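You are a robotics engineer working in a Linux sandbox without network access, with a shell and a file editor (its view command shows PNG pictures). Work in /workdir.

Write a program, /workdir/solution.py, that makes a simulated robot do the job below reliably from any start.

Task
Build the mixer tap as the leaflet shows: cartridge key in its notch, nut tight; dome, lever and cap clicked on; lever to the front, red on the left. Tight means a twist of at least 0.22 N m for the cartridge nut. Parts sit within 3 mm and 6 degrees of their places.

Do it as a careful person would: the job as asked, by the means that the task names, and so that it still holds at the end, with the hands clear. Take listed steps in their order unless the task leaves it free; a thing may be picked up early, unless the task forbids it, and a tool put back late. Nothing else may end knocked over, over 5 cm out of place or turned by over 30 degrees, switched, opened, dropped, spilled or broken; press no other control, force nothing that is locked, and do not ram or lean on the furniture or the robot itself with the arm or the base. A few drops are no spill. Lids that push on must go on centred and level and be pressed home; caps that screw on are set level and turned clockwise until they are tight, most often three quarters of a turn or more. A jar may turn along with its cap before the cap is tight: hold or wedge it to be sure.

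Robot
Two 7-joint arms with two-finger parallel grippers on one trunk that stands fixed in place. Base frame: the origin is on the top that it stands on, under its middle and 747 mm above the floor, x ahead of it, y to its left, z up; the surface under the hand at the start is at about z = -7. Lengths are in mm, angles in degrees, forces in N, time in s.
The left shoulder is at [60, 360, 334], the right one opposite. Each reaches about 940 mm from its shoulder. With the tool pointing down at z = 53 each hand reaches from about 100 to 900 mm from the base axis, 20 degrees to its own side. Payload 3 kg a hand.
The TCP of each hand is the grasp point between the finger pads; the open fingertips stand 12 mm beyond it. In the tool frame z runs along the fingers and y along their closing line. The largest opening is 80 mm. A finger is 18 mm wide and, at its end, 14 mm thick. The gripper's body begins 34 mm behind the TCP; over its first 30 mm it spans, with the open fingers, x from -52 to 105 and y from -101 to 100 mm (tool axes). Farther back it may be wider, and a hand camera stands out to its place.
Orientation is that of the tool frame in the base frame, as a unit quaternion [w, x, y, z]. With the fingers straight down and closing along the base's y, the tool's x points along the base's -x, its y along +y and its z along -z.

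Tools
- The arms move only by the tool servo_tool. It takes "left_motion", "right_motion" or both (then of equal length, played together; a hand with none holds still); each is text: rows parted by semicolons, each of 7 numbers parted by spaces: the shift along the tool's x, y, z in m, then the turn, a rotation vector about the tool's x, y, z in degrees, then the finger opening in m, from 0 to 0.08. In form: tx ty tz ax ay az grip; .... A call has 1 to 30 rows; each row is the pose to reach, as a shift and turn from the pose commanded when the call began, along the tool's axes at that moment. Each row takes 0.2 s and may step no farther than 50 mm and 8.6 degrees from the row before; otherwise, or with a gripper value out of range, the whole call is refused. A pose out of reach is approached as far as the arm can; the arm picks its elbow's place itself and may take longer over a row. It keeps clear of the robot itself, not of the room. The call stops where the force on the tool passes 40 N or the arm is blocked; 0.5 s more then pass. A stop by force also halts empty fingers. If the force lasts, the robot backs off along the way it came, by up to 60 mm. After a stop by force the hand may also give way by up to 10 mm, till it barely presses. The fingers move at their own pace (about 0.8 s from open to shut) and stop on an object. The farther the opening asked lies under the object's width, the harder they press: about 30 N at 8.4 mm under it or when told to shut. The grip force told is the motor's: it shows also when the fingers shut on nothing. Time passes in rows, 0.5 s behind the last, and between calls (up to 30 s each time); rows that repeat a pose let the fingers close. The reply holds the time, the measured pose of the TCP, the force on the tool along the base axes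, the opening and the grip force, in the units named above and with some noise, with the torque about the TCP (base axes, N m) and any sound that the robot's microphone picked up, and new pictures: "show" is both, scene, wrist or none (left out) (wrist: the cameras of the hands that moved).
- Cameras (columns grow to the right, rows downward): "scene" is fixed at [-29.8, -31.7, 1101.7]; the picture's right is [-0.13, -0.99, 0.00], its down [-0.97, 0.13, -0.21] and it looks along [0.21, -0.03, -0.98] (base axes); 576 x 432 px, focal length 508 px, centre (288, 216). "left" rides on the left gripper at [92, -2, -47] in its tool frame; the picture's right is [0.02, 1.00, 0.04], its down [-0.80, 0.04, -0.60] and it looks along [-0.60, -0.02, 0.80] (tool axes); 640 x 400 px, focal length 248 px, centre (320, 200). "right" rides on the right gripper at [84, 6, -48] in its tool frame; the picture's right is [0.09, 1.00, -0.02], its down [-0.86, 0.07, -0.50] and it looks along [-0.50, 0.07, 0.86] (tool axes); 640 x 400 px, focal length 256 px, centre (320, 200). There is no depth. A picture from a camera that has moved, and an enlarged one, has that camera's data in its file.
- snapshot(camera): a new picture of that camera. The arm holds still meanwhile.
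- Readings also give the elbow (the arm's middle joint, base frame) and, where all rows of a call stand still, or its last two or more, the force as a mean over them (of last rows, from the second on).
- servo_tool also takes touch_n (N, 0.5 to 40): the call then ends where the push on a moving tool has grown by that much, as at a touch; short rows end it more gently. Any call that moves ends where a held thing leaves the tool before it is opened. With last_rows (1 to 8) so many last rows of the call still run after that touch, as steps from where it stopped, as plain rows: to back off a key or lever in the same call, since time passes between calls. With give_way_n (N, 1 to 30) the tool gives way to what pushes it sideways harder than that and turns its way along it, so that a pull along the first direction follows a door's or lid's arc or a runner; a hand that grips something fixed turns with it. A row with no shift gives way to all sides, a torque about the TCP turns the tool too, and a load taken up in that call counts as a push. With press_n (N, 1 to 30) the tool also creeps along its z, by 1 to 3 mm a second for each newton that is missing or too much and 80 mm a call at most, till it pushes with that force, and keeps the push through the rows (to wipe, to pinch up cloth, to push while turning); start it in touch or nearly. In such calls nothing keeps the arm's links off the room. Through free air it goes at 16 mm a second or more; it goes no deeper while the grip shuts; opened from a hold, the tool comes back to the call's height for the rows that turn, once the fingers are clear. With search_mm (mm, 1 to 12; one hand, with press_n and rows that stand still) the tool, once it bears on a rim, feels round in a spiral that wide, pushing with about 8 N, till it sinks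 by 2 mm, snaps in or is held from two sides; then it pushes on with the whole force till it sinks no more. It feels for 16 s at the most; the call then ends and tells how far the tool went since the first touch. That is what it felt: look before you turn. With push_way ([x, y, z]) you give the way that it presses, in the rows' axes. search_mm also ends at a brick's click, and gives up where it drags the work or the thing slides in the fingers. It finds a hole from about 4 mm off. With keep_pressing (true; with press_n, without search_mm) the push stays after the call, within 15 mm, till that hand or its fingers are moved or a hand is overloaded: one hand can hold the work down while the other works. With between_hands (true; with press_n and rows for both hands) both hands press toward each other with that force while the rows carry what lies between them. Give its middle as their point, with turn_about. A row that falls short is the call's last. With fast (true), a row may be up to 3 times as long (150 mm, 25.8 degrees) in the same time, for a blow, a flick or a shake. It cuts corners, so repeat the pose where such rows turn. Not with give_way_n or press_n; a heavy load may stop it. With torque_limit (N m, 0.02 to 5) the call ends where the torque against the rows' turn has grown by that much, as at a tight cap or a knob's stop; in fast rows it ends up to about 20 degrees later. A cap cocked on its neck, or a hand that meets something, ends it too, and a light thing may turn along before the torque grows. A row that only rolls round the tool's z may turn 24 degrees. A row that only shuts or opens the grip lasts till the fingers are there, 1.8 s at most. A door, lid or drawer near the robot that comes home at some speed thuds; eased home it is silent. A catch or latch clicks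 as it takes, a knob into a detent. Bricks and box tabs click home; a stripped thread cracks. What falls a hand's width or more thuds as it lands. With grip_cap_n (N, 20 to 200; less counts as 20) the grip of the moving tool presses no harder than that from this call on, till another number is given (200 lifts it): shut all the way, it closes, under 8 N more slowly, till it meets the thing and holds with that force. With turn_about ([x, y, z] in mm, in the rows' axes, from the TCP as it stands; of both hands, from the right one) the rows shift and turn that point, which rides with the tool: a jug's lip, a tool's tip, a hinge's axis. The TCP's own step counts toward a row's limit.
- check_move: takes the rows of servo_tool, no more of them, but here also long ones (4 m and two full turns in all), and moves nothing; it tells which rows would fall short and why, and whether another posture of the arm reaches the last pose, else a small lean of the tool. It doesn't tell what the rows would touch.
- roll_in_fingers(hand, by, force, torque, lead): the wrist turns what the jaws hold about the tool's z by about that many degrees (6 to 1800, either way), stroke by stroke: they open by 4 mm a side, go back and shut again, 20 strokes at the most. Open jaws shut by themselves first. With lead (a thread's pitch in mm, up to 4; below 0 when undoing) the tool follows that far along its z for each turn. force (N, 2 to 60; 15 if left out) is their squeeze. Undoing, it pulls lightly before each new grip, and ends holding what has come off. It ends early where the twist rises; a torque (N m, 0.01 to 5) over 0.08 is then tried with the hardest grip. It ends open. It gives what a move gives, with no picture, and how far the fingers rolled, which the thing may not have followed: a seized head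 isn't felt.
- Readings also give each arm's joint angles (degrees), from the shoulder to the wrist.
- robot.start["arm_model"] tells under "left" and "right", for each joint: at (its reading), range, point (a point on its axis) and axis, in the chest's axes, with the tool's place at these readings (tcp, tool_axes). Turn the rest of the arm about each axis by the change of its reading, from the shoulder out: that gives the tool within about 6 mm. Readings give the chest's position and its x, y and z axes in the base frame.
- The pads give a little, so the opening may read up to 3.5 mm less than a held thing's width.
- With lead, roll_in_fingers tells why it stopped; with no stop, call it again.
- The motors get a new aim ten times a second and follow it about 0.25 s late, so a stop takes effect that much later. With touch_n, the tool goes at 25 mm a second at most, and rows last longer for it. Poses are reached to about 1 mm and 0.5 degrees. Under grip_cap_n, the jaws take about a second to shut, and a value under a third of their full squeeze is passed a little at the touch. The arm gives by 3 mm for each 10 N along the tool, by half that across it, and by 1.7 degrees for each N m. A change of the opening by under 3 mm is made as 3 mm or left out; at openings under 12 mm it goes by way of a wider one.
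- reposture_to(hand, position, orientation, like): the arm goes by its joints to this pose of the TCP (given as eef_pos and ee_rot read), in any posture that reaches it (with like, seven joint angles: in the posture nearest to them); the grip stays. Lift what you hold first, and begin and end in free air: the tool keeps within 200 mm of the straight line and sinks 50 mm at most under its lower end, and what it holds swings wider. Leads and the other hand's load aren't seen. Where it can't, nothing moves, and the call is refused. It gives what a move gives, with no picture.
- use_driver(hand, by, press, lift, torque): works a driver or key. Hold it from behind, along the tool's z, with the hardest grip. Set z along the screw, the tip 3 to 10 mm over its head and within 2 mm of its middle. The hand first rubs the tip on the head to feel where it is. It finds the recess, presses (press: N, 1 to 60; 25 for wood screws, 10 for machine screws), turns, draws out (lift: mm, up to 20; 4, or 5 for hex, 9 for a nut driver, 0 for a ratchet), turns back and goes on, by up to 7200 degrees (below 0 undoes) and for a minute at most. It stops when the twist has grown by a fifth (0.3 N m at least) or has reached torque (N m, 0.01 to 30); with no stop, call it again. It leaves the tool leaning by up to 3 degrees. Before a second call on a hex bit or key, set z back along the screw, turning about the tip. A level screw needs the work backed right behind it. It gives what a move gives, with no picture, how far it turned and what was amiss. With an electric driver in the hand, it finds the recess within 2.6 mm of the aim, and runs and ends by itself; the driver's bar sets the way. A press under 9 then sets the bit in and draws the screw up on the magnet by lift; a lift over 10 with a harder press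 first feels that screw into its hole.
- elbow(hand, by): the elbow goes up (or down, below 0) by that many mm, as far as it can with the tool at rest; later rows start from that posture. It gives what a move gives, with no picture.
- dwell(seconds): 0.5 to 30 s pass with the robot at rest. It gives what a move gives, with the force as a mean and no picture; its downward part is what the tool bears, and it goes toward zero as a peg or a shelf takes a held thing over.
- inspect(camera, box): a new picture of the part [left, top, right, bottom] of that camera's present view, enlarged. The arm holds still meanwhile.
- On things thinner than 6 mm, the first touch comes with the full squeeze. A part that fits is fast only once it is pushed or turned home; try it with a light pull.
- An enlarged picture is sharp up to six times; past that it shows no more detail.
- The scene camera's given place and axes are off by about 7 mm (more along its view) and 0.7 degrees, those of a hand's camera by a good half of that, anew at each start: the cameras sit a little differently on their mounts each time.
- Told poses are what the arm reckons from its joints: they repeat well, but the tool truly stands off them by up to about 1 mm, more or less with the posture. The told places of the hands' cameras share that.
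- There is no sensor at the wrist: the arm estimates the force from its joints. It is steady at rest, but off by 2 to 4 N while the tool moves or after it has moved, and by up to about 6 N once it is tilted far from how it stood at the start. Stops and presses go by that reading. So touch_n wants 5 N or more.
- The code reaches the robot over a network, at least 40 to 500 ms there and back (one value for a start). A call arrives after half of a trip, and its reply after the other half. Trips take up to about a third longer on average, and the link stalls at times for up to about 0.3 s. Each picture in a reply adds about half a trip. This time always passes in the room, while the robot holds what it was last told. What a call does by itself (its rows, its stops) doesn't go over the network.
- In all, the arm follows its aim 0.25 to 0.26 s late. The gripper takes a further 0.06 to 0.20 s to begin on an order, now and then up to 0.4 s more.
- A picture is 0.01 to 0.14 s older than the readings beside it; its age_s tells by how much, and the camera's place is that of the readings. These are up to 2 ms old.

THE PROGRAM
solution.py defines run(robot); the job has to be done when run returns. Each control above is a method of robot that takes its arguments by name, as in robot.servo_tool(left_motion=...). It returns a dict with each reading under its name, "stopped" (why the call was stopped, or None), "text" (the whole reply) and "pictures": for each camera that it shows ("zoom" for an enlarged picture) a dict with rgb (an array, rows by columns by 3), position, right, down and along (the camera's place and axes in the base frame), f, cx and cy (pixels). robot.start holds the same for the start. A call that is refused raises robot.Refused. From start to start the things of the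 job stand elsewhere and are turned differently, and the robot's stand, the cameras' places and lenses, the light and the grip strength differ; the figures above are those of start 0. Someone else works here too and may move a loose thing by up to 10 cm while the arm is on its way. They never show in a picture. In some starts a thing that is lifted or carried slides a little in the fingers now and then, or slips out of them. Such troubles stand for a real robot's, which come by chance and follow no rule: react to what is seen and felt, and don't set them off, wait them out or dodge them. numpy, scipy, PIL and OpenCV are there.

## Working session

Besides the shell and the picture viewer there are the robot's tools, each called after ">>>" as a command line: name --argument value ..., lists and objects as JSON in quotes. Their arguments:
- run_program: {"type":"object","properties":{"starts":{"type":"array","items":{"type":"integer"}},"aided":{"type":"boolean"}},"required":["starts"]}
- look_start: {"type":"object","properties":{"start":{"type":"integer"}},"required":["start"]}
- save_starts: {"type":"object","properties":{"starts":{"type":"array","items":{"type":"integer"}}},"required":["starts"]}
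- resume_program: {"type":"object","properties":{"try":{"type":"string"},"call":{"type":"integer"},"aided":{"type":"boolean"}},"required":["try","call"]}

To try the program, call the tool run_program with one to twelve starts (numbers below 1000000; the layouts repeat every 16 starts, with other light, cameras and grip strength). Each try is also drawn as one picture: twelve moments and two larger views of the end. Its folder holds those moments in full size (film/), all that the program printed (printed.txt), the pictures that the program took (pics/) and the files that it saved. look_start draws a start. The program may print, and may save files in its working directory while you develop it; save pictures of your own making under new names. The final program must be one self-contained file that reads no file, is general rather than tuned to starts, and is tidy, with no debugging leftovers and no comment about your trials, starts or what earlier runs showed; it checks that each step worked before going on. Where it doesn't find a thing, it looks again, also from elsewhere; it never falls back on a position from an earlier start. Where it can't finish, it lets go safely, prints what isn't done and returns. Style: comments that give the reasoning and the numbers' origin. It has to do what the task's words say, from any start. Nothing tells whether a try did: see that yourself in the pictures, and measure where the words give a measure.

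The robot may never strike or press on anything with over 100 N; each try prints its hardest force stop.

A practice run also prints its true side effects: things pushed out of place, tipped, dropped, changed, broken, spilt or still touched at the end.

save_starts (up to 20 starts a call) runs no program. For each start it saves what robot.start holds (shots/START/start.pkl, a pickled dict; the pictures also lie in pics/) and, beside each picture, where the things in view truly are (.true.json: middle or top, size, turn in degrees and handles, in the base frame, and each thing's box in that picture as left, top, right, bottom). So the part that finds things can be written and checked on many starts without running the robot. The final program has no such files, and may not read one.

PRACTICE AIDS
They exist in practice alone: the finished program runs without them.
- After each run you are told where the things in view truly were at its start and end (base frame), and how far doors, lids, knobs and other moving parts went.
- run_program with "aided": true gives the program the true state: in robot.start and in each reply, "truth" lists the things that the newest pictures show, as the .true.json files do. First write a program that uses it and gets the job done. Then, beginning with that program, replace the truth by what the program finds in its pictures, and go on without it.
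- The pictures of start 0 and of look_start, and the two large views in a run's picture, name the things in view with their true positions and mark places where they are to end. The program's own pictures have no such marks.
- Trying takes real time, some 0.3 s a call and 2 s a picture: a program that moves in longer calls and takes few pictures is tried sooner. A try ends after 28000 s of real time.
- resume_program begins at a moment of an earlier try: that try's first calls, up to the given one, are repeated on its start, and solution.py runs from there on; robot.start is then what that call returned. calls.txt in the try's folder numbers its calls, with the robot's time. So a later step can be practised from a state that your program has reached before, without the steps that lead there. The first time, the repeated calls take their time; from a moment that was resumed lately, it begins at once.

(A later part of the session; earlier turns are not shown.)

```bash
cd /workdir && cat src/1_head.py src/2_shapes.py src/3_vision.py
```

```text
"""Builds the mixer tap of the leaflet with a two-armed robot.

Each hand first calibrates its camera on its own finger pads. The table is then surveyed from
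above, and the nine parts are fitted in the leaflet's order. Every part is measured by matching
a model of its edges to close pictures: before the grip, in the hand, and again in its seat.

Lengths are in mm, angles in degrees, forces in N. Poses are 4 x 4 matrices in the base frame.
"""
import contextlib
import functools
import itertools
import re
from dataclasses import dataclass, field

import cv2
import numpy as np
from scipy.ndimage import maximum_filter1d
from scipy.spatial.transform import Rotation


# --------------------------------------------------------------------------------------------
# Poses
# --------------------------------------------------------------------------------------------

def shift(x=0.0, y=0.0, z=0.0):
    pose = np.eye(4)
    pose[:3, 3] = x, y, z
    return pose


def turn(x=0.0, y=0.0, z=0.0):
    """The turn by a rotation vector."""
    pose = np.eye(4)
    pose[:3, :3] = cv2.Rodrigues(np.radians([float(x), float(y), float(z)]))[0]
    return pose


def placed(pose, position):
    """The same orientation at another position."""
    pose = pose.copy()
    pose[:3, 3] = position
    return pose


def raised(pose, by):
    return shift(z=by) @ pose


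def inverse(pose):
    return np.linalg.inv(pose)


def apply(pose, points):
    return np.asarray(points, float) @ pose[:3, :3].T + pose[:3, 3]


def rotation_vector(pose):
    return Rotation.from_matrix(pose[:3, :3]).as_rotvec(degrees=True)


def unit(vectors):
    return vectors / (np.linalg.norm(vectors, axis=-1, keepdims=True) + 1e-12)


def heading(vector):
    return float(np.degrees(np.arctan2(vector[1], vector[0])))


def wrap(angle):
    return (angle + 180.0) % 360.0 - 180.0


def lean(pose):
    """The angle between a pose's z axis and the vertical."""
    return float(np.degrees(np.arccos(np.clip(pose[2, 2], -1.0, 1.0))))


def gap(a, b):
    """The distance between two poses as seen from above."""
    return float(np.linalg.norm(a[:2, 3] - b[:2, 3]))


class Trouble(Exception):
    """A step didn't work out; it may be tried again."""


# --------------------------------------------------------------------------------------------
# The parts' shapes
# --------------------------------------------------------------------------------------------

def around(radius, z, count=16, start=0.0, end=360.0):
    """Points on a level arc."""
    angles = np.radians(start + (np.arange(count) + 0.5) * (end - start) / count)
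    return np.c_[radius * np.cos(angles), radius * np.sin(angles), np.full(count, float(z))]


def between(a, b, count=8):
    return np.linspace(np.array(a, float), np.array(b, float), count)


def mirrored(*lines):
    """Lines together with their images across the plane y = 0."""
    return [(np.multiply(a, (1, s, 1)), np.multiply(b, (1, s, 1)))
            for a, b in lines for s in (1, -1)]


@dataclass
class Shape:
    """What shows of a part. Its origin is the middle of its main top face, z is its axis and x
    points to its one-sided feature (notch, tube, key, handle, red half).

    The sizes were triangulated from close pictures. All parts of a kit share one scale, which
    is measured on the tap's body.
    """
    height: float                                  # from its foot up to the origin
    circles: list                                  # edges: (radius, z), the two plainest first
    solids: list                                   # (inner radius, outer radius, bottom, top)
    colours: list                                  # (name, points), the same all round
    lines: list = field(default_factory=list)      # straight edges: (end, end)
    rods: list = field(default_factory=list)       # cylinders seen in outline: (end, end, radius)
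    marks: list = field(default_factory=list)      # (name, points) that tell where x points
    limb: list = field(default_factory=list)       # balls (middle, radius) round what sticks out


SHAPES = {
    'base': Shape(
        height=31.0,
        circles=[],
        solids=[(0, 21.0, 0.0, 65.0)],
        colours=[('white', around(36.0, 0.0))],
        lines=mirrored(((46.5, 5, -1), (46.5, 65, -1)), ((-46.5, 5, -1), (-46.5, 65, -1)),
                       ((-40, 71.5, -1), (40, 71.5, -1))),
        marks=[('white', np.r_[between((-38, 64, 0), (38, 64, 0)), between((-38, -64, 0), (38, -64, 0))])]),
    'body': Shape(
        height=96.3,
        circles=[(20.7, -1.0), (17.7, -1.1), (20.0, 0.0), (18.8, 0.0)],
        solids=[(17.7, 20.7, -60.0, -0.5)],
        colours=[('reddish', around(12.0, 0.0)), ('reddish', around(19.3, 0.0)),
                 ('white', around(36.0, -65.0))],
        lines=mirrored(((17.4, 3.5, -1.5), (17.4, 3.5, -11.0)),
                       ((18.3, 3.5, 0.0), (19.9, 3.5, 0.0))),
        rods=[((0, 0, -3), (0, 0, -55), 20.7)]),
    'ring': Shape(
        height=6.2,
        circles=[(25.7, 0.0), (21.15, -1.1), (25.7, -6.2), (21.15, -5.1)],
        solids=[(21.15, 25.7, -6.2, 0.0)],
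        colours=[('white', around(23.7, 0.0)), ('lit', around(8.0, 0.0)),
                 ('ground', around(32.0, -6.0))]),
    'spout': Shape(
        height=35.5,
        circles=[(25.65, 0.0), (21.2, -1.2), (22.05, 0.0), (21.15, -34.3)],
        solids=[(21.15, 25.65, -35.5, 0.0)],
        colours=[('other', around(23.8, 0.0)), ('ground', around(32.0, 0.0)),
                 ('ground', around(15.0, 0.0))],
        rods=[((38, 0, -16.9), (92, 0, 5.8), 8.8)],
        marks=[('grey', between((40, 0, -14), (72, 0, -1))), ('grey', between((78, 0, 2), (110, 0, 10))),
               ('ground', np.r_[between((45, 15, -14), (110, 15, 8)),
                                between((45, -15, -14), (110, -15, 8))])],
        limb=[((35, 0, -18), 11), ((50, 0, -12), 11), ((65, 0, -6), 11), ((80, 0, 1), 11),
              ((95, 0, 7), 11), ((110, 0, 6), 12), ((121, 0, -2), 12), ((122, 0, -12), 12)]),
    'cartridge': Shape(
        height=33.8,
        circles=[(17.3, 0.0), (11.4, 12.8), (17.45, -21.3), (17.45, -26.7), (17.2, -33.3)],
        solids=[(0, 17.3, -33.8, 0.0), (0, 11.4, 0.0, 12.8), (0, 6.0, 12.8, 30.0)],
        colours=[('blue', around(14.6, 0.0)), ('white', around(9.0, 12.8))],
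        lines=mirrored(((15.9, 2.6, 0), (20.3, 2.6, 0)), ((20.7, 0.2, 0), (20.7, 2.2, 0)),
                       ((15.5, 0.2, 0), (15.5, 2.2, 0))),
        rods=[((0, 0, -2), (0, 0, -31), 17.3)],
        marks=[('warm', around(1.3, 0.0, 6) + (18.1, 0, 0))]),
    'nut': Shape(
        height=17.7,
        circles=[(23.3, 0.0), (12.15, -1.2), (12.95, 0.0), (12.15, -3.0), (23.3, -17.7)],
        solids=[(12.15, 23.3, -3.0, 0.0), (21.0, 23.3, -17.7, -2.0)],
        colours=[('reddish', around(15.0, 0.0)), ('reddish', around(21.0, 0.0)),
                 ('ground', around(31.0, -17.0))]),
    'stop': Shape(
        height=7.8,
        circles=[(16.3, 0.0), (11.8, -0.9), (12.6, 0.0), (16.3, -7.8), (11.8, -6.8)],
        solids=[(11.8, 16.3, -7.8, 0.0)],
        colours=[('red', around(14.3, 0.0))]),
    'dome': Shape(
        height=27.3,
        circles=[(17.1, 0.0), (17.1, -10.0), (26.6, -27.3)],
        solids=[(17.1, 21.5, -10.0, 0.0), (21.0, 25.0, -10.0, -4.0), (23.6, 26.6, -27.3, -8.0)],
        colours=[('grey', around(19.5, -0.5)), ('ground', around(34.0, -27.0))],
        rods=[((0, 0, -11), (0, 0, -26), 26.6)]),
    'lever': Shape(
        height=27.1,
        circles=[(19.2, 0.0), (9.2, -0.8), (10.2, 0.0), (22.7, -4.0)],
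        solids=[(9.2, 19.2, -8.0, 0.0), (9.2, 22.7, -27.1, -4.0)],
        colours=[('grey', around(14.5, 0.0)), ('ground', around(31.0, -27.0, 12, 50, 310))],
        lines=mirrored(((28, 11.35, -3.1), (82, 8.5, 3.5)), ((87.9, 0.5, 3.5), (87.9, 5, 3.5))),
        marks=[('grey', between((30, 4, -2), (82, 4, 4))),
               ('grey', between((30, -4, -2), (82, -4, 4)))],
        limb=[((32, 0, -4), 12), ((48, 0, -2), 11.5), ((64, 0, 0), 11), ((79, 0, 1), 10.5)]),
    'cap': Shape(
        height=13.0,
        circles=[(7.6, 0.0), (8.6, -0.3), (8.8, -12.2)],
        solids=[(0, 8.8, -13.0, 0.0)],
        colours=[('other', around(4.5, 0.0)), ('ground', around(15.0, -13.0))],
        lines=mirrored(((0, 0.4, 0), (0, 6.8, 0))),
        rods=[((0, 0, -1.5), (0, 0, -11.5), 8.8)],
        marks=[('reddish', around(4.5, 0.0, 12, -85, 85)), ('bluish', around(4.5, 0.0, 12, 95, 265))]),
}

# A finger pad's plainest edges in the tool frame, with y counted from its gripping face: its
# two seams with the light finger, its upper rear edge, and the outline of its rounded tip.
PAD_EDGES = [((8.75, 9.42, -4.0), (8.75, 9.42, 8.5)), ((-7.5, 8.03, -5.5), (7.5, 8.03, -5.5)),
             ((-8.75, 0.8, -5.13), (-8.75, 7.4, -5.13)), ((7.7, 1.5, 10.96), (7.7, 8.6, 10.96))]
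TIP = 12.0  # the fingertips beyond the TCP


# --------------------------------------------------------------------------------------------
# Pictures, and matching shapes to them
# --------------------------------------------------------------------------------------------

SEEN = 0.5  # the share of a shape's edges that has to be found; chance gives 0.2 to 0.4


def ramp(value, low, high):
    return np.clip((value - low) / (high - low), 0.0, 1.0)


def sample(image, pixels):
    """An image's values between its pixels; zero outside of it."""
    flat = pixels.reshape(-1, 2).astype(np.float32)
    table = np.resize(flat, (-(-len(flat) // 512), 512, 2))  # remap wants short rows
    values = cv2.remap(image, table, None, cv2.INTER_LINEAR).reshape(table.size // 2, -1)
    return values[:len(flat)].reshape(*pixels.shape[:-1], values.shape[1])


def slopes_of(image):
    return [cv2.Sobel(image, -1, *order, scale=1 / 8) for order in ((1, 0), (0, 1))]


def chroma(rgb):
    """Red and blue against green, as logarithms: shade and exposure hardly change them."""
    return np.log((rgb[..., ::2] + 8.0) / (rgb[..., 1:2] + 8.0))


class View:
    """A picture from a hand's camera, with the poses of the camera and of the fingers."""

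    def __init__(self, rgb, focal, centre, camera, tool, opening, palette):
        self.image = cv2.GaussianBlur(rgb.astype(np.float32), (0, 0), 0.9)
        self.size = np.array(rgb.shape[1::-1])
        self.focal, self.centre = focal, np.array(centre) - 0.5
        self.camera, self.eye = camera, camera[:3, 3]
        self.tool, self.opening, self.palette = tool, opening, palette
        self.slopes = slopes_of(self.image)
        self.kept = {}

    def grain(self, blur):
        if blur not in self.kept:
            self.kept[blur] = grain(*self.slopes, blur)
        return self.kept[blur]

    def painted(self, name):
        """How well each pixel has that colour, from 0 to 1."""
        if name not in self.kept:
            self.kept[name] = (255 * self.palette.rate(name, self.image)).astype(np.uint8)
        return self.kept[name] / np.float32(255)

    def seen_from(self, camera):
        self.camera, self.eye = camera, camera[:3, 3]
        return self

    def project(self, points):
        local = (points - self.eye) @ self.camera[:3, :3]
        return self.centre + self.focal * local[..., :2] / np.maximum(local[..., 2:], 1.0)

    def pixel_size(self, point):
        return max((point - self.eye) @ self.camera[:3, 2], 1.0) / self.focal

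    def on_level(self, points, z):
        """Where the lines of sight through these points meet a level plane."""
        rays = points - self.eye
        return self.eye + rays * (z - self.eye[2]) / rays[..., 2:]

    def trace(self, points, tangents):
        """The pixels of points on edges, and the normals of the edges there."""
        pixels = self.project(points)
        along = unit(self.project(points + 0.01 * tangents) - pixels)
        return pixels, along[..., ::-1] * (1, -1)

    def covers(self, points):
        pixels = self.project(points)
        return np.all((pixels > 3) & (pixels < self.size - 4), axis=-1)

    def shows(self, points):
        """Which points lie in the picture and not behind a finger."""
        inside = self.covers(points)
        local, eye = apply(inverse(self.tool), points), apply(inverse(self.tool), self.eye)
        for x in (-9.5, -5.0, 0.0, 5.0, 9.5):
            part = (x - eye[0]) / (local[..., :1] - eye[0] + 1e-9)
            crossing = eye + part * (local - eye)
            y, z = abs(crossing[..., 1]) - self.opening / 2, crossing[..., 2]
            slant = np.clip(-0.65 * (z + 6), 0, 12)  # above the pad the finger bends outward
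            finger = np.where(z > -6.3, (y > -1) & (y < 15), (y > 6.5) & (y < 17 + slant))
            inside &= ~(finger & (z < TIP + 1) & (part[..., 0] > 0) & (part[..., 0] < 1.01))
        return inside

    def clear(self):
        """The pixels that look past the fingers."""
        pixels = np.mgrid[1.5:self.size[0]:4, 1.5:self.size[1]:4].T
        rays = np.dstack([(pixels - self.centre) / self.focal, np.ones(pixels.shape[:2])])
        return cv2.resize(self.shows(apply(self.camera, 500 * rays)).astype(np.float32), self.size)

    def colour(self, name, points):
        """How well the colours at these points fit a name, from 0 to 1."""
        return self.palette.rate(name, sample(self.image, self.project(points)))


class Palette:
    """Names for colours under one camera's cast."""

    def __init__(self, view):
        """Takes white from the fingers' light sides, and the top's green from the bulk of it."""
        sides = np.array([(9, side * (view.opening / 2 + 12), z)
                          for side in (1, -1) for z in range(-4, 8)])
        white = sample(view.image, view.project(apply(view.tool, sides)))
        self.white = np.median(chroma(white), axis=0)
        top = np.mgrid[150:450:10, -400:400:10, 0:1].reshape(3, -1).T
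        top = sample(view.image, view.project(top[view.shows(top)]))
        self.green = np.median(chroma(top), axis=0) - self.white
        self.brightness = np.median(top[:, 1])

    def rate(self, name, rgb):
        """How well colours fit a name, from 0 to 1."""
        tint = chroma(rgb) - self.white
        red, blue = np.moveaxis(tint, -1, 0)
        # The top's green deepens in shadows. No part is green, save where chrome mirrors it.
        depth = np.clip(tint @ self.green / (self.green @ self.green), 0.9, 2.0)
        off = np.linalg.norm(tint - depth[..., None] * self.green, axis=-1) / depth
        other = ramp(off / np.linalg.norm(self.green), 0.3, 0.6)
        light = rgb[..., 1] / self.brightness
        warm = ramp(red - blue, 0.12, 0.3) * ramp(red + blue, 0.3, 0.1)  # brass, copper, wood
        return {
            'green': lambda: 1 - other,
            'other': lambda: other,
            'warm': lambda: warm,
            'ground': lambda: np.maximum(1 - other, warm),
            'lit': lambda: np.maximum(1 - other, warm) * ramp(light, 0.5, 0.8),
            'grey': lambda: other * ramp(np.hypot(red, blue), 0.32, 0.2),
            'white': lambda: other * ramp(np.hypot(red, blue), 0.22, 0.12) * ramp(light, 0.55, 0.85),
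            'red': lambda: ramp(red, 0.08, 0.3) * ramp(red + blue, 0.03, 0.2),
            'blue': lambda: ramp(blue, 0.03, 0.15) * ramp(red, 0.1, -0.05),
            # Glare leaves little of a colour, but it still tells the redder from the bluer.
            'reddish': lambda: 0.5 + 0.5 * np.tanh((red - blue) / 0.1),
            'bluish': lambda: 0.5 - 0.5 * np.tanh((red - blue) / 0.1),
        }[name]()


def grain(slope_x, slope_y, blur, floor=2.5):
    """The direction of the edges at each pixel as (cos, sin) of twice its angle, so that light
    to dark and dark to light count alike. Slopes under the floor are taken for noise."""
    xx, yy, xy = (np.einsum('ijk,ijk->ij', a, b) for a, b in
                  ((slope_x, slope_x), (slope_y, slope_y), (slope_x, slope_y)))
    power = xx + yy
    # Dividing by the strongest slope nearby keeps strong edges as narrow as weak ones.
    norm = cv2.dilate(power, np.ones((5, 5), np.uint8)) + np.float32(3 * floor ** 2)
    field_ = np.dstack([(xx - yy) / norm, 2 * xy / norm])
    return cv2.GaussianBlur(field_, (0, 0), blur) * np.float32(np.hypot(1.0, blur / 0.8))


def doubled(normals):
    x, y = normals[..., 0], normals[..., 1]
    return np.stack([x * x - y * y, 2 * x * y], axis=-1)


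def along_lines(lines, spacing):
    """Points and tangents along straight edges."""
    points, tangents = [np.zeros((0, 3))], [np.zeros((0, 3))]
    for a, b in lines:
        count = int(np.clip(np.linalg.norm(np.subtract(b, a)) / spacing, 4, 24))
        points.append(between(a, b, count))
        tangents.append(np.tile(unit(np.subtract(b, a)), (count, 1)))
    return np.vstack(points), np.vstack(tangents)


class Model:
    """A shape at the kit's scale. `screens` are (model, pose) of things that may hide it."""

    def __init__(self, kind, scale, screens=(), round_only=False):
        self.kind, self.shape, self.scale = kind, SHAPES[kind], scale
        self.screens, self.round_only = screens, round_only
        self.height = scale * self.shape.height
        self.radius = scale * max(solid[1] for solid in self.shape.solids)
        self.reach = max([self.radius] + [scale * (ball[0] + r) for ball, r in self.shape.limb])

    def world(self, pose, points):
        return apply(pose, self.scale * np.asarray(points, float))

    def hides(self, pose, eye, points):
        local, eye = (apply(inverse(pose), p) / self.scale for p in (points, eye))
        steps = np.r_[0:12:1.0, 12:70:2.0]
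        way = local[:, None] + unit(eye - local)[:, None] * steps[:, None]
        radius, z = np.hypot(way[..., 0], way[..., 1]), way[..., 2]
        hidden = np.zeros(len(points), bool)
        for inner, outer, bottom, top in self.shape.solids:
            hidden |= np.any((radius > inner + 0.4 * (inner > 0)) & (radius < outer - 0.2)
                             & (z > bottom + 0.1) & (z < top - 0.5), axis=1)
        return hidden

    def visible(self, view, pose, points):
        seen = view.shows(points)
        for model, at in [(self, pose), *self.screens]:
            seen &= ~model.hides(at, view.eye, points)
        return seen

    def straight_edges(self, view, pose):
        """Points and tangents, in the shape's frame, of its lines and of its rods' outlines."""
        eye = apply(inverse(pose), view.eye) / self.scale
        lines = [] if self.round_only else list(self.shape.lines)
        for a, b, radius in self.shape.rods:
            if not (self.round_only and a[0]):
                aside = radius * unit(np.cross(np.subtract(b, a), eye - a))
                lines += [(a + aside, b + aside), (a - aside, b - aside)]
        return along_lines(lines, 1.5)

    def edges(self, view, pose):
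        """Points and tangents of the edges that this view shows."""
        points, tangents = ([part] for part in self.straight_edges(view, pose))
        for radius, z in self.shape.circles:
            points.append(around(radius, z, 60))
            tangents.append(around(1.0, 0.0, 60, 90, 450))
        points = self.world(pose, np.vstack(points))
        seen = self.visible(view, pose, points)
        return points[seen], np.vstack(tangents)[seen] @ pose[:3, :3].T

    def colour_fit(self, view, pose, patches):
        """How well the patches that show have their colours; None if none shows."""
        rates = []
        for name, points in patches:
            points = self.world(pose, points)
            seen = self.visible(view, pose, points)
            if seen.any():
                rates.append(view.colour(name, points[seen]).mean())
        return float(np.prod(0.2 + 0.8 * np.array(rates))) if rates else None


class Pads:
    """The two finger pads as a model, with the tool frame for its own."""

    @staticmethod
    def edges(view, pose):
        out = np.array([0, view.opening / 2, 0])
        points, tangents = along_lines(mirrored(*[(a + out, b + out) for a, b in PAD_EDGES]), 0.6)
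        points = apply(pose, points)
        seen = view.covers(points)
        return points[seen], tangents[seen] @ pose[:3, :3].T


def nearest_edges(view, pixels, normals, reach):
    """For each pixel, the offset along its normal to the likeliest edge, and if there is one."""
    offsets = np.linspace(-reach - 1, reach + 1, 2 * int(np.ceil(2 * reach)) + 5)
    way = pixels[:, None] + offsets[:, None] * normals[:, None]
    slope_x, slope_y = (sample(slope, way) for slope in view.slopes)
    nx, ny = normals[:, None, :1], normals[:, None, 1:]
    across = np.linalg.norm(slope_x * nx + slope_y * ny, axis=-1)
    along = np.linalg.norm(slope_x * ny - slope_y * nx, axis=-1)[:, 1:-1]
    before, here, after = across[:, :-2], across[:, 1:-1], across[:, 2:]
    peaks = (here > before) & (here >= after) & (here > 2.5) & (here > 2 * along)
    merit = peaks * np.sqrt(np.minimum(here, 16)) * np.exp(-(offsets[1:-1] / reach) ** 2)
    best = np.arange(len(pixels)), merit.argmax(axis=1)
    bend = np.minimum(before[best] - 2 * here[best] + after[best], -1e-6)
    finer = np.clip(0.5 * (before[best] - after[best]) / bend, -1, 1) * (offsets[1] - offsets[0])
    return offsets[1:-1][best[1]] + finer, peaks[best] * ramp(here[best], 2.0, 6.0)


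def refine(views, model, pose, slack, reaches=(1.4, 0.9, 0.5, 0.35, 0.35), anchor=None,
           axes=np.eye(3)):
    """Moves a model's edges onto the pictures' edges by robust least squares.

    `slack` is how far the pose may be off the anchor, along and about the given axes.
    Returns the pose and the share of the model's edges that were found in place.
    """
    anchor = pose if anchor is None else anchor
    hold = 1 / np.maximum(slack, 1e-3) ** 2
    share = 0.0
    for reach in reaches:
        off = np.r_[(pose - anchor)[:3, 3] @ axes, rotation_vector(pose @ inverse(anchor)) @ axes]
        matrix, vector = np.diag(hold), -hold * off
        found, count = 0.0, 0
        for view in views:
            points, tangents = model.edges(view, pose)
            if not len(points):
                continue
            size = view.pixel_size(pose[:3, 3])
            pixels, normals = view.trace(points, tangents)
            offsets, trust = nearest_edges(view, pixels, normals, max(reach / size, 1.5))
            motions = [axis + 0 * points for axis in axes.T]
            motions += [np.radians(np.cross(axis, points - pose[:3, 3])) for axis in axes.T]
            slopes = np.stack([np.sum((view.project(points + 0.01 * m) - pixels) * normals, 1)
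                               for m in motions], axis=1) * 100
            # Neighbouring points err alike, so each counts as if it were good to 0.4 mm only.
            weights = trust / (1 + (offsets / max(0.4 * reach / size, 0.7)) ** 2) * (size / 0.4) ** 2
            matrix += slopes.T @ (slopes * weights[:, None])
            vector += slopes.T @ (offsets * weights)
            found += np.sum(trust * (abs(offsets) < max(0.25 / size, 0.8)))
            count += len(points)
        step = axes @ np.linalg.solve(matrix, vector).reshape(2, 3).T
        pose = placed(turn(*step[:, 1]) @ pose, pose[:3, 3] + step[:, 0])
        share = found / max(count, 40)
    return pose, share


def agreement(view, points, tangents, shifts, tolerance):
    """For each shift of some edges, the share of them that runs along edges of the picture."""
    if not len(points):
        return np.zeros(len(shifts))
    blur = np.clip(tolerance / view.pixel_size(points[0]), 0.7, 11)
    seen = sample(view.grain(1.4 ** round(np.log(blur) / np.log(1.4))),
                  view.project(points + shifts[:, None]))
    agree = np.einsum('ijk,jk->ij', seen, doubled(view.trace(points, tangents)[1]))
    return np.minimum(agree, 1.0).sum(axis=1) / max(len(points), 20)


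def match(views, model, guesses, span, slack, step=0.8, keep=4, axes=np.eye(3)):
    """The best fit of a model near any of the guessed poses; `span` is how far to look along
    the axes. Returns what `refine` returns."""
    grids = [np.arange(-(s // step), s // step + 1) * step for s in span]
    shifts = np.stack(np.meshgrid(*grids), -1).reshape(-1, 3) @ axes.T
    scores = np.array([sum(agreement(view, *(part[::2] for part in model.edges(view, guess)),
                                     shifts, step / 2) for view in views) for guess in guesses])
    fits = []
    for _ in range(keep):
        i, j = np.unravel_index(scores.argmax(), scores.shape)
        start = placed(guesses[i], guesses[i][:3, 3] + shifts[j])
        fits.append(refine(views, model, start, slack, anchor=guesses[i], axes=axes))
        scores[i, np.linalg.norm(shifts - shifts[j], axis=1) < 2.5] = -np.inf
    return max(fits, key=lambda fit: fit[1])


def best_turn(views, model, guesses):
    """The guess at which a part's one-sided feature fits best, and how well, from 0 to 1."""
    def merit(pose):
        rates = []
        for view in views:
            colour = model.colour_fit(view, pose, model.shape.marks)
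            points, tangents = model.straight_edges(view, pose)
            points = model.world(pose, points)
            seen = model.visible(view, pose, points)
            edges = agreement(view, points[seen], tangents[seen] @ pose[:3, :3].T,
                              np.zeros((1, 3)), 0.02 * model.reach)[0]
            if colour is not None or seen.any():
                rates.append(edges if colour is None else (colour + edges) / 2)
        return np.mean(rates) if rates else 0.0
    return max(((pose, merit(pose)) for pose in guesses), key=lambda fit: fit[1])
```

```bash
cd /workdir && cat src/4_survey.py src/5_arm.py
```

```text
# --------------------------------------------------------------------------------------------
# Finding things on the top
# --------------------------------------------------------------------------------------------

class Grid:
    """Square cells over all of the top that the hands reach: rows along x, columns along y."""
    corner = np.array([-160.0, -800.0])
    extent = np.array([900.0, 1600.0])

    def __init__(self, cell):
        self.cell = cell
        self.shape = tuple((self.extent / cell).astype(int))
        self.xy = (self.corner + cell * np.indices(self.shape).transpose(1, 2, 0)).astype(np.float32)

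    def index(self, points):
        cells = np.round((points[..., :2] - self.corner) / self.cell).astype(int)
        return tuple(np.moveaxis(np.clip(cells, 0, np.array(self.shape) - 1), -1, 0))

    def near(self, pose, radius):
        return np.linalg.norm(self.xy - np.float32(pose[:2, 3]), axis=-1) < radius

    def plan(self, view, image, z):
        """An image of a view, redrawn on the level plane at z."""
        square = np.float32([(0, 0), (1, 0), (0, 1), (1, 1)]) * 40 + view.tool[:2, 3]
        mapping = cv2.getPerspectiveTransform(
            view.project(np.c_[square, np.full(4, z)]).astype(np.float32),
            ((square - self.corner) / self.cell)[:, ::-1].astype(np.float32))
        return cv2.warpPerspective(image, mapping, self.shape[::-1])

    def stamp(self, points, values=1.0):
        """A filter that averages over these offsets."""
        half = int(abs(points[:, :2]).max() / self.cell) + 2
        kernel = np.zeros((2 * half + 1,) * 2, np.float32)
        np.add.at(kernel, tuple(np.round(points[:, :2] / self.cell + half).astype(int).T), values)
        return kernel / len(points)

    def disc(self, radius):
        return cv2.getStructuringElement(cv2.MORPH_ELLIPSE, (2 * round(radius / self.cell) + 1,) * 2)

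    def bar(self, depth, width, yaw):
        half = int(np.hypot(depth, width) / 2 / self.cell)
        cells = np.mgrid[-half:half + 1, -half:half + 1, 0:1][..., 0].transpose(1, 2, 0)
        local = apply(turn(z=-yaw), cells * self.cell)
        return np.all(abs(local) < (depth / 2, width / 2, 1), axis=-1).astype(np.uint8)


FINE, COARSE = Grid(1.25), Grid(2.5)


def likely_spots(view, model, z, allowed, count):
    """Where the view shows the circles and colours of a part's top face, if that lay at z."""
    directions = grain(*slopes_of(FINE.plan(view, view.image, z)), 1.4 if model.kind == 'spout' else 0.8)
    radii = [radius for radius, height in model.shape.circles[:2] if abs(height) < 2]
    rim = np.vstack([around(model.scale * radius, 0, 240) for radius in radii])
    wanted = doubled(unit(rim[:, 1::-1]))  # the plan's columns run along y
    edges = sum(cv2.filter2D(directions[..., k], -1, FINE.stamp(rim, wanted[:, k])) for k in (0, 1))
    score = edges * FINE.plan(view, view.clear, z) * np.kron(allowed, np.ones((2, 2), bool))
    for name, patch in model.shape.colours:
        patch = model.scale * patch
        plan = FINE.plan(view, view.painted(name), z + patch[0, 2])
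        score *= 0.2 + 0.8 * cv2.filter2D(plan, -1, FINE.stamp(patch))
    spots = []
    for _ in range(count):
        row, column = np.unravel_index(score.argmax(), score.shape)
        if score[row, column] > 0.03:
            spots.append(np.r_[FINE.xy[row, column], z])
        cv2.circle(score, (int(column), int(row)), int(model.radius / FINE.cell), 0, -1)
    return spots


def merit_of(views, model, pose):
    """How surely the views show that part there, from 0 to 1."""
    merits = []
    for view in views:
        points, tangents = model.edges(view, pose)
        colour = model.colour_fit(view, pose, model.shape.colours + model.shape.marks)
        if len(points) > 60 and colour is not None:
            merits.append(agreement(view, points, tangents, np.zeros((1, 3)), 0.3)[0] * colour)
    # Glare or a neighbour may spoil one view, so the best one counts for half.
    return float(max(merits) + np.mean(merits)) / 2 if merits else 0.0


# How high over the top a part's foot usually lies, and at most: the rings wait on stands.
PERCHES = {'body': (0, 0), 'ring': (17, 20), 'stop': (17, 20), 'spout': (10, 35)}


def posed(position, yaw, tip=0.0):
    return placed(turn(z=yaw) @ turn(y=tip), position)


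def find(views, model, table, allowed):
    """The likeliest pose of an upright part in the allowed cells, and its merit."""
    usual, highest = PERCHES.get(model.kind, (0, 15))
    levels = table + model.height + np.arange(-14, highest + 14, 2.0)
    tips = (13, 0, 7, 18) if model.kind == 'spout' else (0,)  # it rests on its hub and its nose
    slack = (5, 5, 5, 3, 3, 8) if model.kind == 'spout' else (5, 5, 5, 0, 0, 8)
    found = [(None, 0.0)]
    for view in views:
        for spot in likely_spots(view, model, table + usual + model.height, allowed, 3):
            yaw = 0.0
            if model.shape.marks:
                guesses = [posed(spot, yaw, tips[0]) for yaw in range(0, 360, 5)]
                yaw = heading(best_turn([view], model, guesses)[0][:3, 0])
            guesses = [posed(view.on_level(spot, z), yaw, tip) for tip in tips for z in levels]
            pose, _ = match(views, model, guesses, (1.5, 1.5, 0), slack, step=1.5, keep=1)
            if model.shape.marks:
                guesses = [posed(pose[:3, 3], yaw + more, tip)
                           for more in range(-16, 17, 2) for tip in tips]
                pose, _ = refine(views, model, best_turn(views, model, guesses)[0], slack, (2.5, 1.5, 1))
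            found.append((pose, merit_of(views, model, pose)))
    return max(found, key=lambda sighting: sighting[1])


def shown_as(views, name, z):
    """The coarse cells at level z that some view shows in that colour."""
    return np.any([COARSE.plan(view, view.painted(name) * view.clear, z) > 0.5 for view in views], axis=0)


def opened(mask, figure):
    """The parts of a mask that a figure fits into."""
    return cv2.morphologyEx(mask.astype(np.uint8), cv2.MORPH_OPEN, figure) > 0


def distance_from(mask):
    return COARSE.cell * cv2.distanceTransform((~mask).astype(np.uint8), cv2.DIST_L2, 5)


def robot_heights():
    """The robot's own post and arm bases over the coarse cells, measured in its pictures."""
    x, y = COARSE.xy[..., 0], abs(COARSE.xy[..., 1])
    return np.max([12 * ((abs(x - 50) < 112) & (abs(y - 360) < 96)),
                   45 * (np.hypot(x, y) < 58),
                   100 * ((x < 80) & (y < 28)),
                   400 * ((x < 25) & (y < 25)),
                   400 * (np.hypot(np.maximum(x - 60, 0), y - 360) < 72)], axis=0)


def wall_heights(views, table):
    """The leaflet, and all beyond the top's far edge: wide areas where no view shows green.
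    They are taken to rise from their near edge as the leaflet does, by 60 degrees."""
    wood = opened(shown_as(views, 'warm', table + 12), COARSE.disc(30))
    covered = ~shown_as(views, 'green', table) & ~wood & (COARSE.xy[..., 0] > 360)
    wide = np.any([opened(covered, COARSE.bar(70, 220, yaw)) for yaw in range(-32, 33, 8)], axis=0)
    return np.minimum(np.cumsum(wide, axis=0) * COARSE.cell * np.tan(np.radians(60)), 270)


def ground_heights(views, table, walls, known):
    """The z of all but the tap and its parts, which cover the `known` cells. The parts' board is
    12 mm thick. Whatever else covers the top is taken to be as high as a carton."""
    wood = opened(shown_as(views, 'warm', table + 12), COARSE.disc(3))
    wood = ~opened(~wood, COARSE.disc(10))
    board = wood & (distance_from(opened(wood, COARSE.disc(45))) < 25)
    robot = robot_heights()
    apart_from_all = distance_from(known | board | (walls > 0) | (robot > 0)) > 45
    others = opened(~shown_as(views, 'green', table) & apart_from_all & (COARSE.xy[..., 0] > 200),
                    COARSE.disc(10))
    layers = (robot, 0), (walls, table), (12 * board, table), (80 * others, table)
    return np.max([np.where(layer > 0, layer + foot, FREE) for layer, foot in layers], axis=0)


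@dataclass(eq=False)
class Thing:
    model: Model
    pose: np.ndarray

    @property
    def kind(self):
        return self.model.kind

    def top(self, span=0.0):
        """The z of the top of its round core, outside of a circle that wide."""
        tops = [top for _, outer, _, top in self.model.shape.solids if outer > span / 2]
        return self.pose[2, 3] + self.model.scale * max(tops)

    def ball(self, margin, core=False):
        """The middle and the radius of a ball round it, or round its round core alone."""
        model = self.model
        more = 0 if core else (model.reach - model.radius) / 2
        return apply(self.pose, (more, 0, -model.height / 3)), max(model.radius, model.height * 0.75) + more + margin

    def underside(self):
        """Points on its lower side, in its own frame."""
        model = self.model
        balls = [around(radius, -radius, 6) + middle for middle, radius in model.shape.limb]
        return np.vstack([around(model.radius, -model.height)] + [model.scale * ball for ball in balls])

    def heights(self, core=True):
        """The z of its upper side over the coarse cells."""
        model, result = self.model, np.full(COARSE.shape, FREE, np.float32)
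        if self.kind == 'base':  # 93 x 143 mm, with a low screwed tab at either end
            x, y = np.moveaxis(abs((COARSE.xy - self.pose[:2, 3]) @ self.pose[:2, :2]), -1, 0)
            result[(x < 13) & (y < 94)] = self.pose[2, 3] - 24
            result[(x < 46.5 * model.scale) & (y < 71.5 * model.scale)] = self.pose[2, 3] + 1
            return result
        discs = [(np.add(middle, (0, 0, radius)), radius) for middle, radius in model.shape.limb]
        discs += [((0, 0, top), outer) for _, outer, _, top in model.shape.solids if core]
        for top, radius in discs:
            middle = shift(*model.world(self.pose, top))
            inside = COARSE.near(middle, radius * model.scale)
            result[inside] = np.maximum(result[inside], middle[2, 3])
        return result


FREE = -1000.0  # the height of a cell with nothing on it


def box_points(x, y, z, spacing):
    """Points on the faces of a box that spans these ranges."""
    axes = [np.linspace(*span, int(abs(span[1] - span[0]) / spacing) + 2) for span in (x, y, z)]
    points = np.stack(np.meshgrid(*axes), -1).reshape(-1, 3)
    return points[np.any((points == points.min(0)) | (points == points.max(0)), axis=1)]


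def finger_points(opening):
    """Both fingers in the tool frame: 18 x 14 mm at their ends, and bent outward above."""
    half = opening / 2
    one = np.vstack([box_points((-9, 9), (half, half + 14), (-6, TIP), 4),
                     box_points((-10, 10), (half + 10, half + 23), (-22, -20), 6),
                     box_points((-11, 11), (half + 12, half + 32), (-34, -32), 6)])
    return np.vstack([one, one * (1, -1, 1)])


# The gripper's beam, the box on one side of it and the camera on the other, then the wrist.
HAND_POINTS = np.vstack([box_points((-22, 22), (-101, 101), (-100, -34), 9),
                         box_points((-52, -22), (-40, 40), (-84, -42), 10),
                         box_points((22, 108), (-22, 22), (-100, -34), 9),
                         *(around(radius, z, 24) for radius, z in
                           ((46, -105), (60, -150), (65, -210), (65, -270)))])


class Terrain:
    """The heights of everything that a hand has to keep clear of."""

    def __init__(self, layers):
        self.heights, self.grown = np.max(layers, axis=0).astype(np.float32), {}

    def overlap(self, points, margin):
        """How deep points lie in what stands within a margin round them."""
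        if margin not in self.grown:
            self.grown[margin] = cv2.dilate(self.heights, COARSE.disc(margin))
        return float(np.max(self.grown[margin][COARSE.index(points)] - points[:, 2]))

    def room(self, pose, fingers):
        """The room round a hand in steps from 0, where it would collide, to 5. A step is 2.5 mm
        at the fingers and twice that at the rest of the hand, whose shape is known less well."""
        fingers, hand = apply(pose, fingers), apply(pose, HAND_POINTS)
        for step in range(5):
            if self.overlap(fingers, 2.5 * step) > -1 or self.overlap(hand, 5 * step) > -3 * step:
                return step
        return 5


# --------------------------------------------------------------------------------------------
# The arms
# --------------------------------------------------------------------------------------------

DOWN = turn(y=180)  # fingers down, with the camera on the robot's side of them
WIDE = 80.0         # the largest opening
STICTION = np.diag([0.6] * 3 + [0.2] * 3) ** 2  # the variance of a hand's pose about its aim


def hand_yaw(pose):
    """How far the closing line of the fingers is turned from that of DOWN."""
    return heading(pose[:3, 1]) - 90.0


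def blend(a, b, part):
    return placed(a @ turn(*part * rotation_vector(inverse(a) @ b)),
                  a[:3, 3] + part * (b[:3, 3] - a[:3, 3]))


def apart(a, b):
    """How different two poses are; a degree counts as a millimetre."""
    step = inverse(a) @ b
    return float(np.linalg.norm([*step[:3, 3], *rotation_vector(step)]))


def told_camera(picture):
    camera = shift(*picture['position'])
    camera[:3, :3] = Rotation.from_matrix(
        np.c_[picture['right'], picture['down'], picture['along']]).as_matrix()
    return camera


def rows_text(start, poses, opening):
    rows, last = [], np.zeros(3)
    for pose in poses:
        step = inverse(start) @ pose
        vector = rotation_vector(step)
        # Past half a turn the vector has to grow on, or the wrist would go round the other way.
        last = min(vector, vector - 360 * unit(vector), key=lambda v: np.linalg.norm(v - last))
        rows.append(' '.join(f'{value:.5f}' for value in (*step[:3, 3] / 1000, *last, opening / 1000)))
    return ';'.join(rows)


class Arm:
    """One arm with its gripper and its camera."""

    def __init__(self, robot, side):
        self.robot, self.side = robot, side
        self.sign = 1 if side == 'left' else -1
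        self.shoulder = np.add(robot.start['chest position'],
                               robot.start['arm_model'][side]['point'][1])
        self.opening = WIDE
        self.palette = None
        self.heard = []
        self.read(robot.start)
        self.aim, self.doubt = self.pose, 0.1 * STICTION
        picture = robot.start['pictures'][side]
        self.focal, self.frame = picture['f'], np.array(picture['rgb'].shape[1::-1])
        self.mount = self.told_mount = inverse(self.pose) @ told_camera(picture)

    def read(self, reply):
        self.reply = reply
        w, *xyz = reply[self.side + '_ee_rot']
        self.pose = shift(*reply[self.side + '_eef_pos'])
        self.pose[:3, :3] = Rotation.from_quat([*xyz, w]).as_matrix()
        self.width = reply[self.side + '_gripper_width']
        self.force = np.array(reply[self.side + '_wrist_force'])
        self.joints = np.array(reply[self.side + '_joint angles'])
        self.heard += re.findall(r'\w+', str(reply.get('heard', '')))

    def servo(self, poses, **options):
        """Plays poses as rows. Returns why they were not all played, or None."""
        options[self.side + '_motion'] = rows_text(self.aim, poses, self.opening)
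        self.read(self.robot.servo_tool(**options))
        stopped = self.reply['stopped']
        if 'out of reach' in self.reply['text']:
            stopped = stopped or 'out of reach'
        if not stopped:
            self.track_aim(poses[-1])
        elif "row's line" in stopped:
            passed = [blend(a, b, part) for a, b in zip([self.aim, *poses], poses)
                      for part in np.linspace(0, 1, 21)]
            self.aim = min(passed, key=lambda pose: apart(pose, self.pose))
            self.doubt[2, 2] += 1.0
        if apart(self.aim, self.pose) > 15 or (stopped and "row's line" not in stopped):
            self.forget_aim()
        return stopped

    def forget_aim(self):
        self.aim, self.doubt = self.pose, 4 * STICTION

    def track_aim(self, aim):
        """Rows count from the pose commanded, which the readings don't tell. It is tracked row
        by row, and a Kalman filter wears down what doubt a stop has left about it."""
        way = aim[:3, 3] - self.aim[:3, 3]
        carry = np.eye(6)
        carry[:3, 3:] = np.radians(np.cross(np.eye(3), way)).T
        self.aim, self.doubt = aim, carry @ self.doubt @ carry.T
        if np.linalg.norm(way) > 3 and np.linalg.norm(self.force) < 4.5:
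            gain = self.doubt @ np.linalg.inv(self.doubt + STICTION)
            step = gain @ np.r_[(self.pose - aim)[:3, 3], rotation_vector(self.pose @ inverse(aim))]
            self.aim = placed(turn(*step[3:]) @ aim, aim[:3, 3] + step[:3])
            self.doubt -= gain @ self.doubt

    def go(self, *targets, pace=40.0, **options):
        """Moves through the targets in straight lines, by `pace` mm a row. Returns why it
        stopped early, or None."""
        poses = []
        for a, b in zip((self.aim, *targets), targets):
            step = inverse(a) @ b
            count = int(max(np.linalg.norm(step[:3, 3]) / pace,
                            np.linalg.norm(rotation_vector(step)) / 8.3)) + 1
            poses += [blend(a, b, (k + 1) / count) for k in range(count)]
        most = 30 if pace < 10 else 20  # rows to a call; 20 long ones make under half a turn
        for rows in np.array_split(poses, -(-len(poses) // most)):
            stopped = self.servo(list(rows), **options)
            if stopped:
                return stopped
        return None

    def move(self, *targets, **options):
        """Like `go`, for moves that should meet nothing."""
        stopped = self.go(*targets, **options)
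        if stopped:
            raise Trouble(f'the {self.side} hand was stopped: {stopped}')

    def push(self, target, force, pace=2.0):
        """Goes down to a target or till it pushes with that force, and eases off again."""
        self.go(target, pace=pace, touch_n=force)
        sunk = self.pose[2, 3] - self.aim[2, 3]
        if sunk > 1.5:
            self.go(raised(self.aim, sunk))

    def set_opening(self, opening):
        self.opening = float(np.clip(opening, 0, WIDE))
        self.servo([self.aim] * 3)

    def roll(self, by, **options):
        """Turns what lies between the fingers, with the hardest squeeze: under a lighter one
        the pads slide round unnoticed. Returns whether the twist stopped it."""
        self.read(self.robot.roll_in_fingers(hand=self.side, by=by, force=30, **options))
        self.opening = min(self.width, WIDE)
        self.forget_aim()
        return 'twist' in (self.reply['stopped'] or '')

    def take_posture(self, like):
        self.read(self.robot.reposture_to(
            hand=self.side, position=self.reply[self.side + '_eef_pos'],
            orientation=self.reply[self.side + '_ee_rot'], like=like))
        self.forget_aim()

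    def bearing(self, point):
        return heading(point - self.shoulder)

    def twist(self, pose):
        """The angle of the last joint at a pose, counted from the middle of its range."""
        return wrap(self.sign * (hand_yaw(pose) - self.bearing(apply(pose, (0, 0, -207)))) + 45)

    def strain(self, pose):
        """From 0 for an easy pose to 1 at the end of the wrist's turn or of the elbow's range.
        The wrist's centre lies 207 mm behind the TCP and 88 mm toward the shoulder."""
        out = apply(pose, (0, 0, -207)) - self.shoulder
        stretch = np.hypot(np.linalg.norm(out[:2]) - 88, out[2])
        return max(ramp(abs(self.twist(pose)), 120, 160), ramp(stretch, 270, 205), ramp(stretch, 660, 725))

    def arc(self, a, b, turning=(0.0, 1.0), spacing=1.0):
        """Poses that swing round the shoulder from a to b. The wrist turns the way it can,
        during the given part of the swing."""
        ends = np.array([(np.linalg.norm((pose[:3, 3] - self.shoulder)[:2]),
                          self.bearing(pose[:3, 3]), pose[2, 3]) for pose in (a, b)])
        swing = ends[1, 1] - ends[0, 1]
        rough = self.sign * (self.twist(b) - self.twist(a))
        twist = rough + wrap(hand_yaw(b) - hand_yaw(a) - swing - rough)
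        count = max((abs(swing) + abs(twist) / np.ptp(turning)) / 8, gap(a, b) / 24)
        poses = []
        for part in np.linspace(0, 1, int(count / spacing) + 2):
            radius, bearing, z = ends[0] + part * (ends[1] - ends[0])
            position = apply(turn(z=bearing), (radius, 0, 0)) + (*self.shoulder[:2], z)
            turned = ramp(part, *turning)
            poses.append(placed(turn(z=part * swing + turned * twist)
                                @ blend(a, turn(z=-swing - twist) @ b, turned), position))
        return poses

    def reaches(self, poses):
        text = rows_text(self.aim, poses, self.opening)
        return 'fall short' not in self.robot.check_move(**{self.side + '_motion': text})['text']

    def view_of(self, picture, rgb=None, factor=1):
        self.pose = told_camera(picture) @ inverse(self.told_mount)
        return View(picture['rgb'] if rgb is None else rgb, factor * picture['f'],
                    (factor * picture['cx'], factor * picture['cy']),
                    self.pose @ self.mount, self.pose, self.width, self.palette)

    def enlarge(self, corner, size):
        box = [int(round(value)) for value in (*corner, *(corner + size))]
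        return self.robot.inspect(camera=self.side, box=box)['pictures']['zoom']

    def look(self, point, radius):
        """An enlarged view of a ball round a point."""
        local = apply(inverse(self.pose @ self.mount), point)
        distance = np.linalg.norm(local)
        part = np.clip(2 * radius * self.focal * distance / local[2] ** 2 / self.frame[1], 0.2, 1)
        size = self.frame * round(part * 40) / 40  # whole pixels, in the frame's own proportions
        middle = self.frame / 2 + self.focal * local[:2] / local[2]
        return self.view_of(self.enlarge(np.clip(middle - size / 2, 0, self.frame - size).round(), size))

    def overview(self):
        """The whole view at twice the resolution, from four enlarged quarters. Each has an
        exposure of its own, which is matched to that of the plain picture."""
        plain = self.robot.snapshot(camera=self.side)['pictures'][self.side]
        rgb = cv2.resize(plain['rgb'], None, fx=2, fy=2).astype(np.float32)
        width, height = self.frame
        for u, v in itertools.product((0, width), (0, height)):
            quarter = rgb[v:v + height, u:u + width]
            sharp = self.enlarge(np.array([u, v]) / 2, self.frame / 2)['rgb']
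            quarter[:] = sharp * np.median(quarter / np.maximum(sharp, 1), axis=(0, 1))
        return self.view_of(plain, rgb, 2)

    def calibrate(self):
        """The camera's told place is several mm off. The pads show where it truly is against
        the grasp point, which is all that matters for gripping and fitting."""
        views, self.mount = [], self.told_mount
        for opening, sides in ((14.0, [0]), (WIDE, [-1, 1])):
            self.set_opening(opening)
            for side in sides:
                view = self.look(apply(self.pose, (0, 45 * side, 2)), 21)
                views.append(view.seen_from(self.mount))
        pads, share = match(views, Pads, [np.eye(4)], (12, 10, 15), (20, 20, 20, 2, 2, 2), step=1.2)
        if share < 0.7:
            raise Trouble(f'the {self.side} camera does not show the finger pads')
        self.mount = inverse(pads) @ self.mount
```

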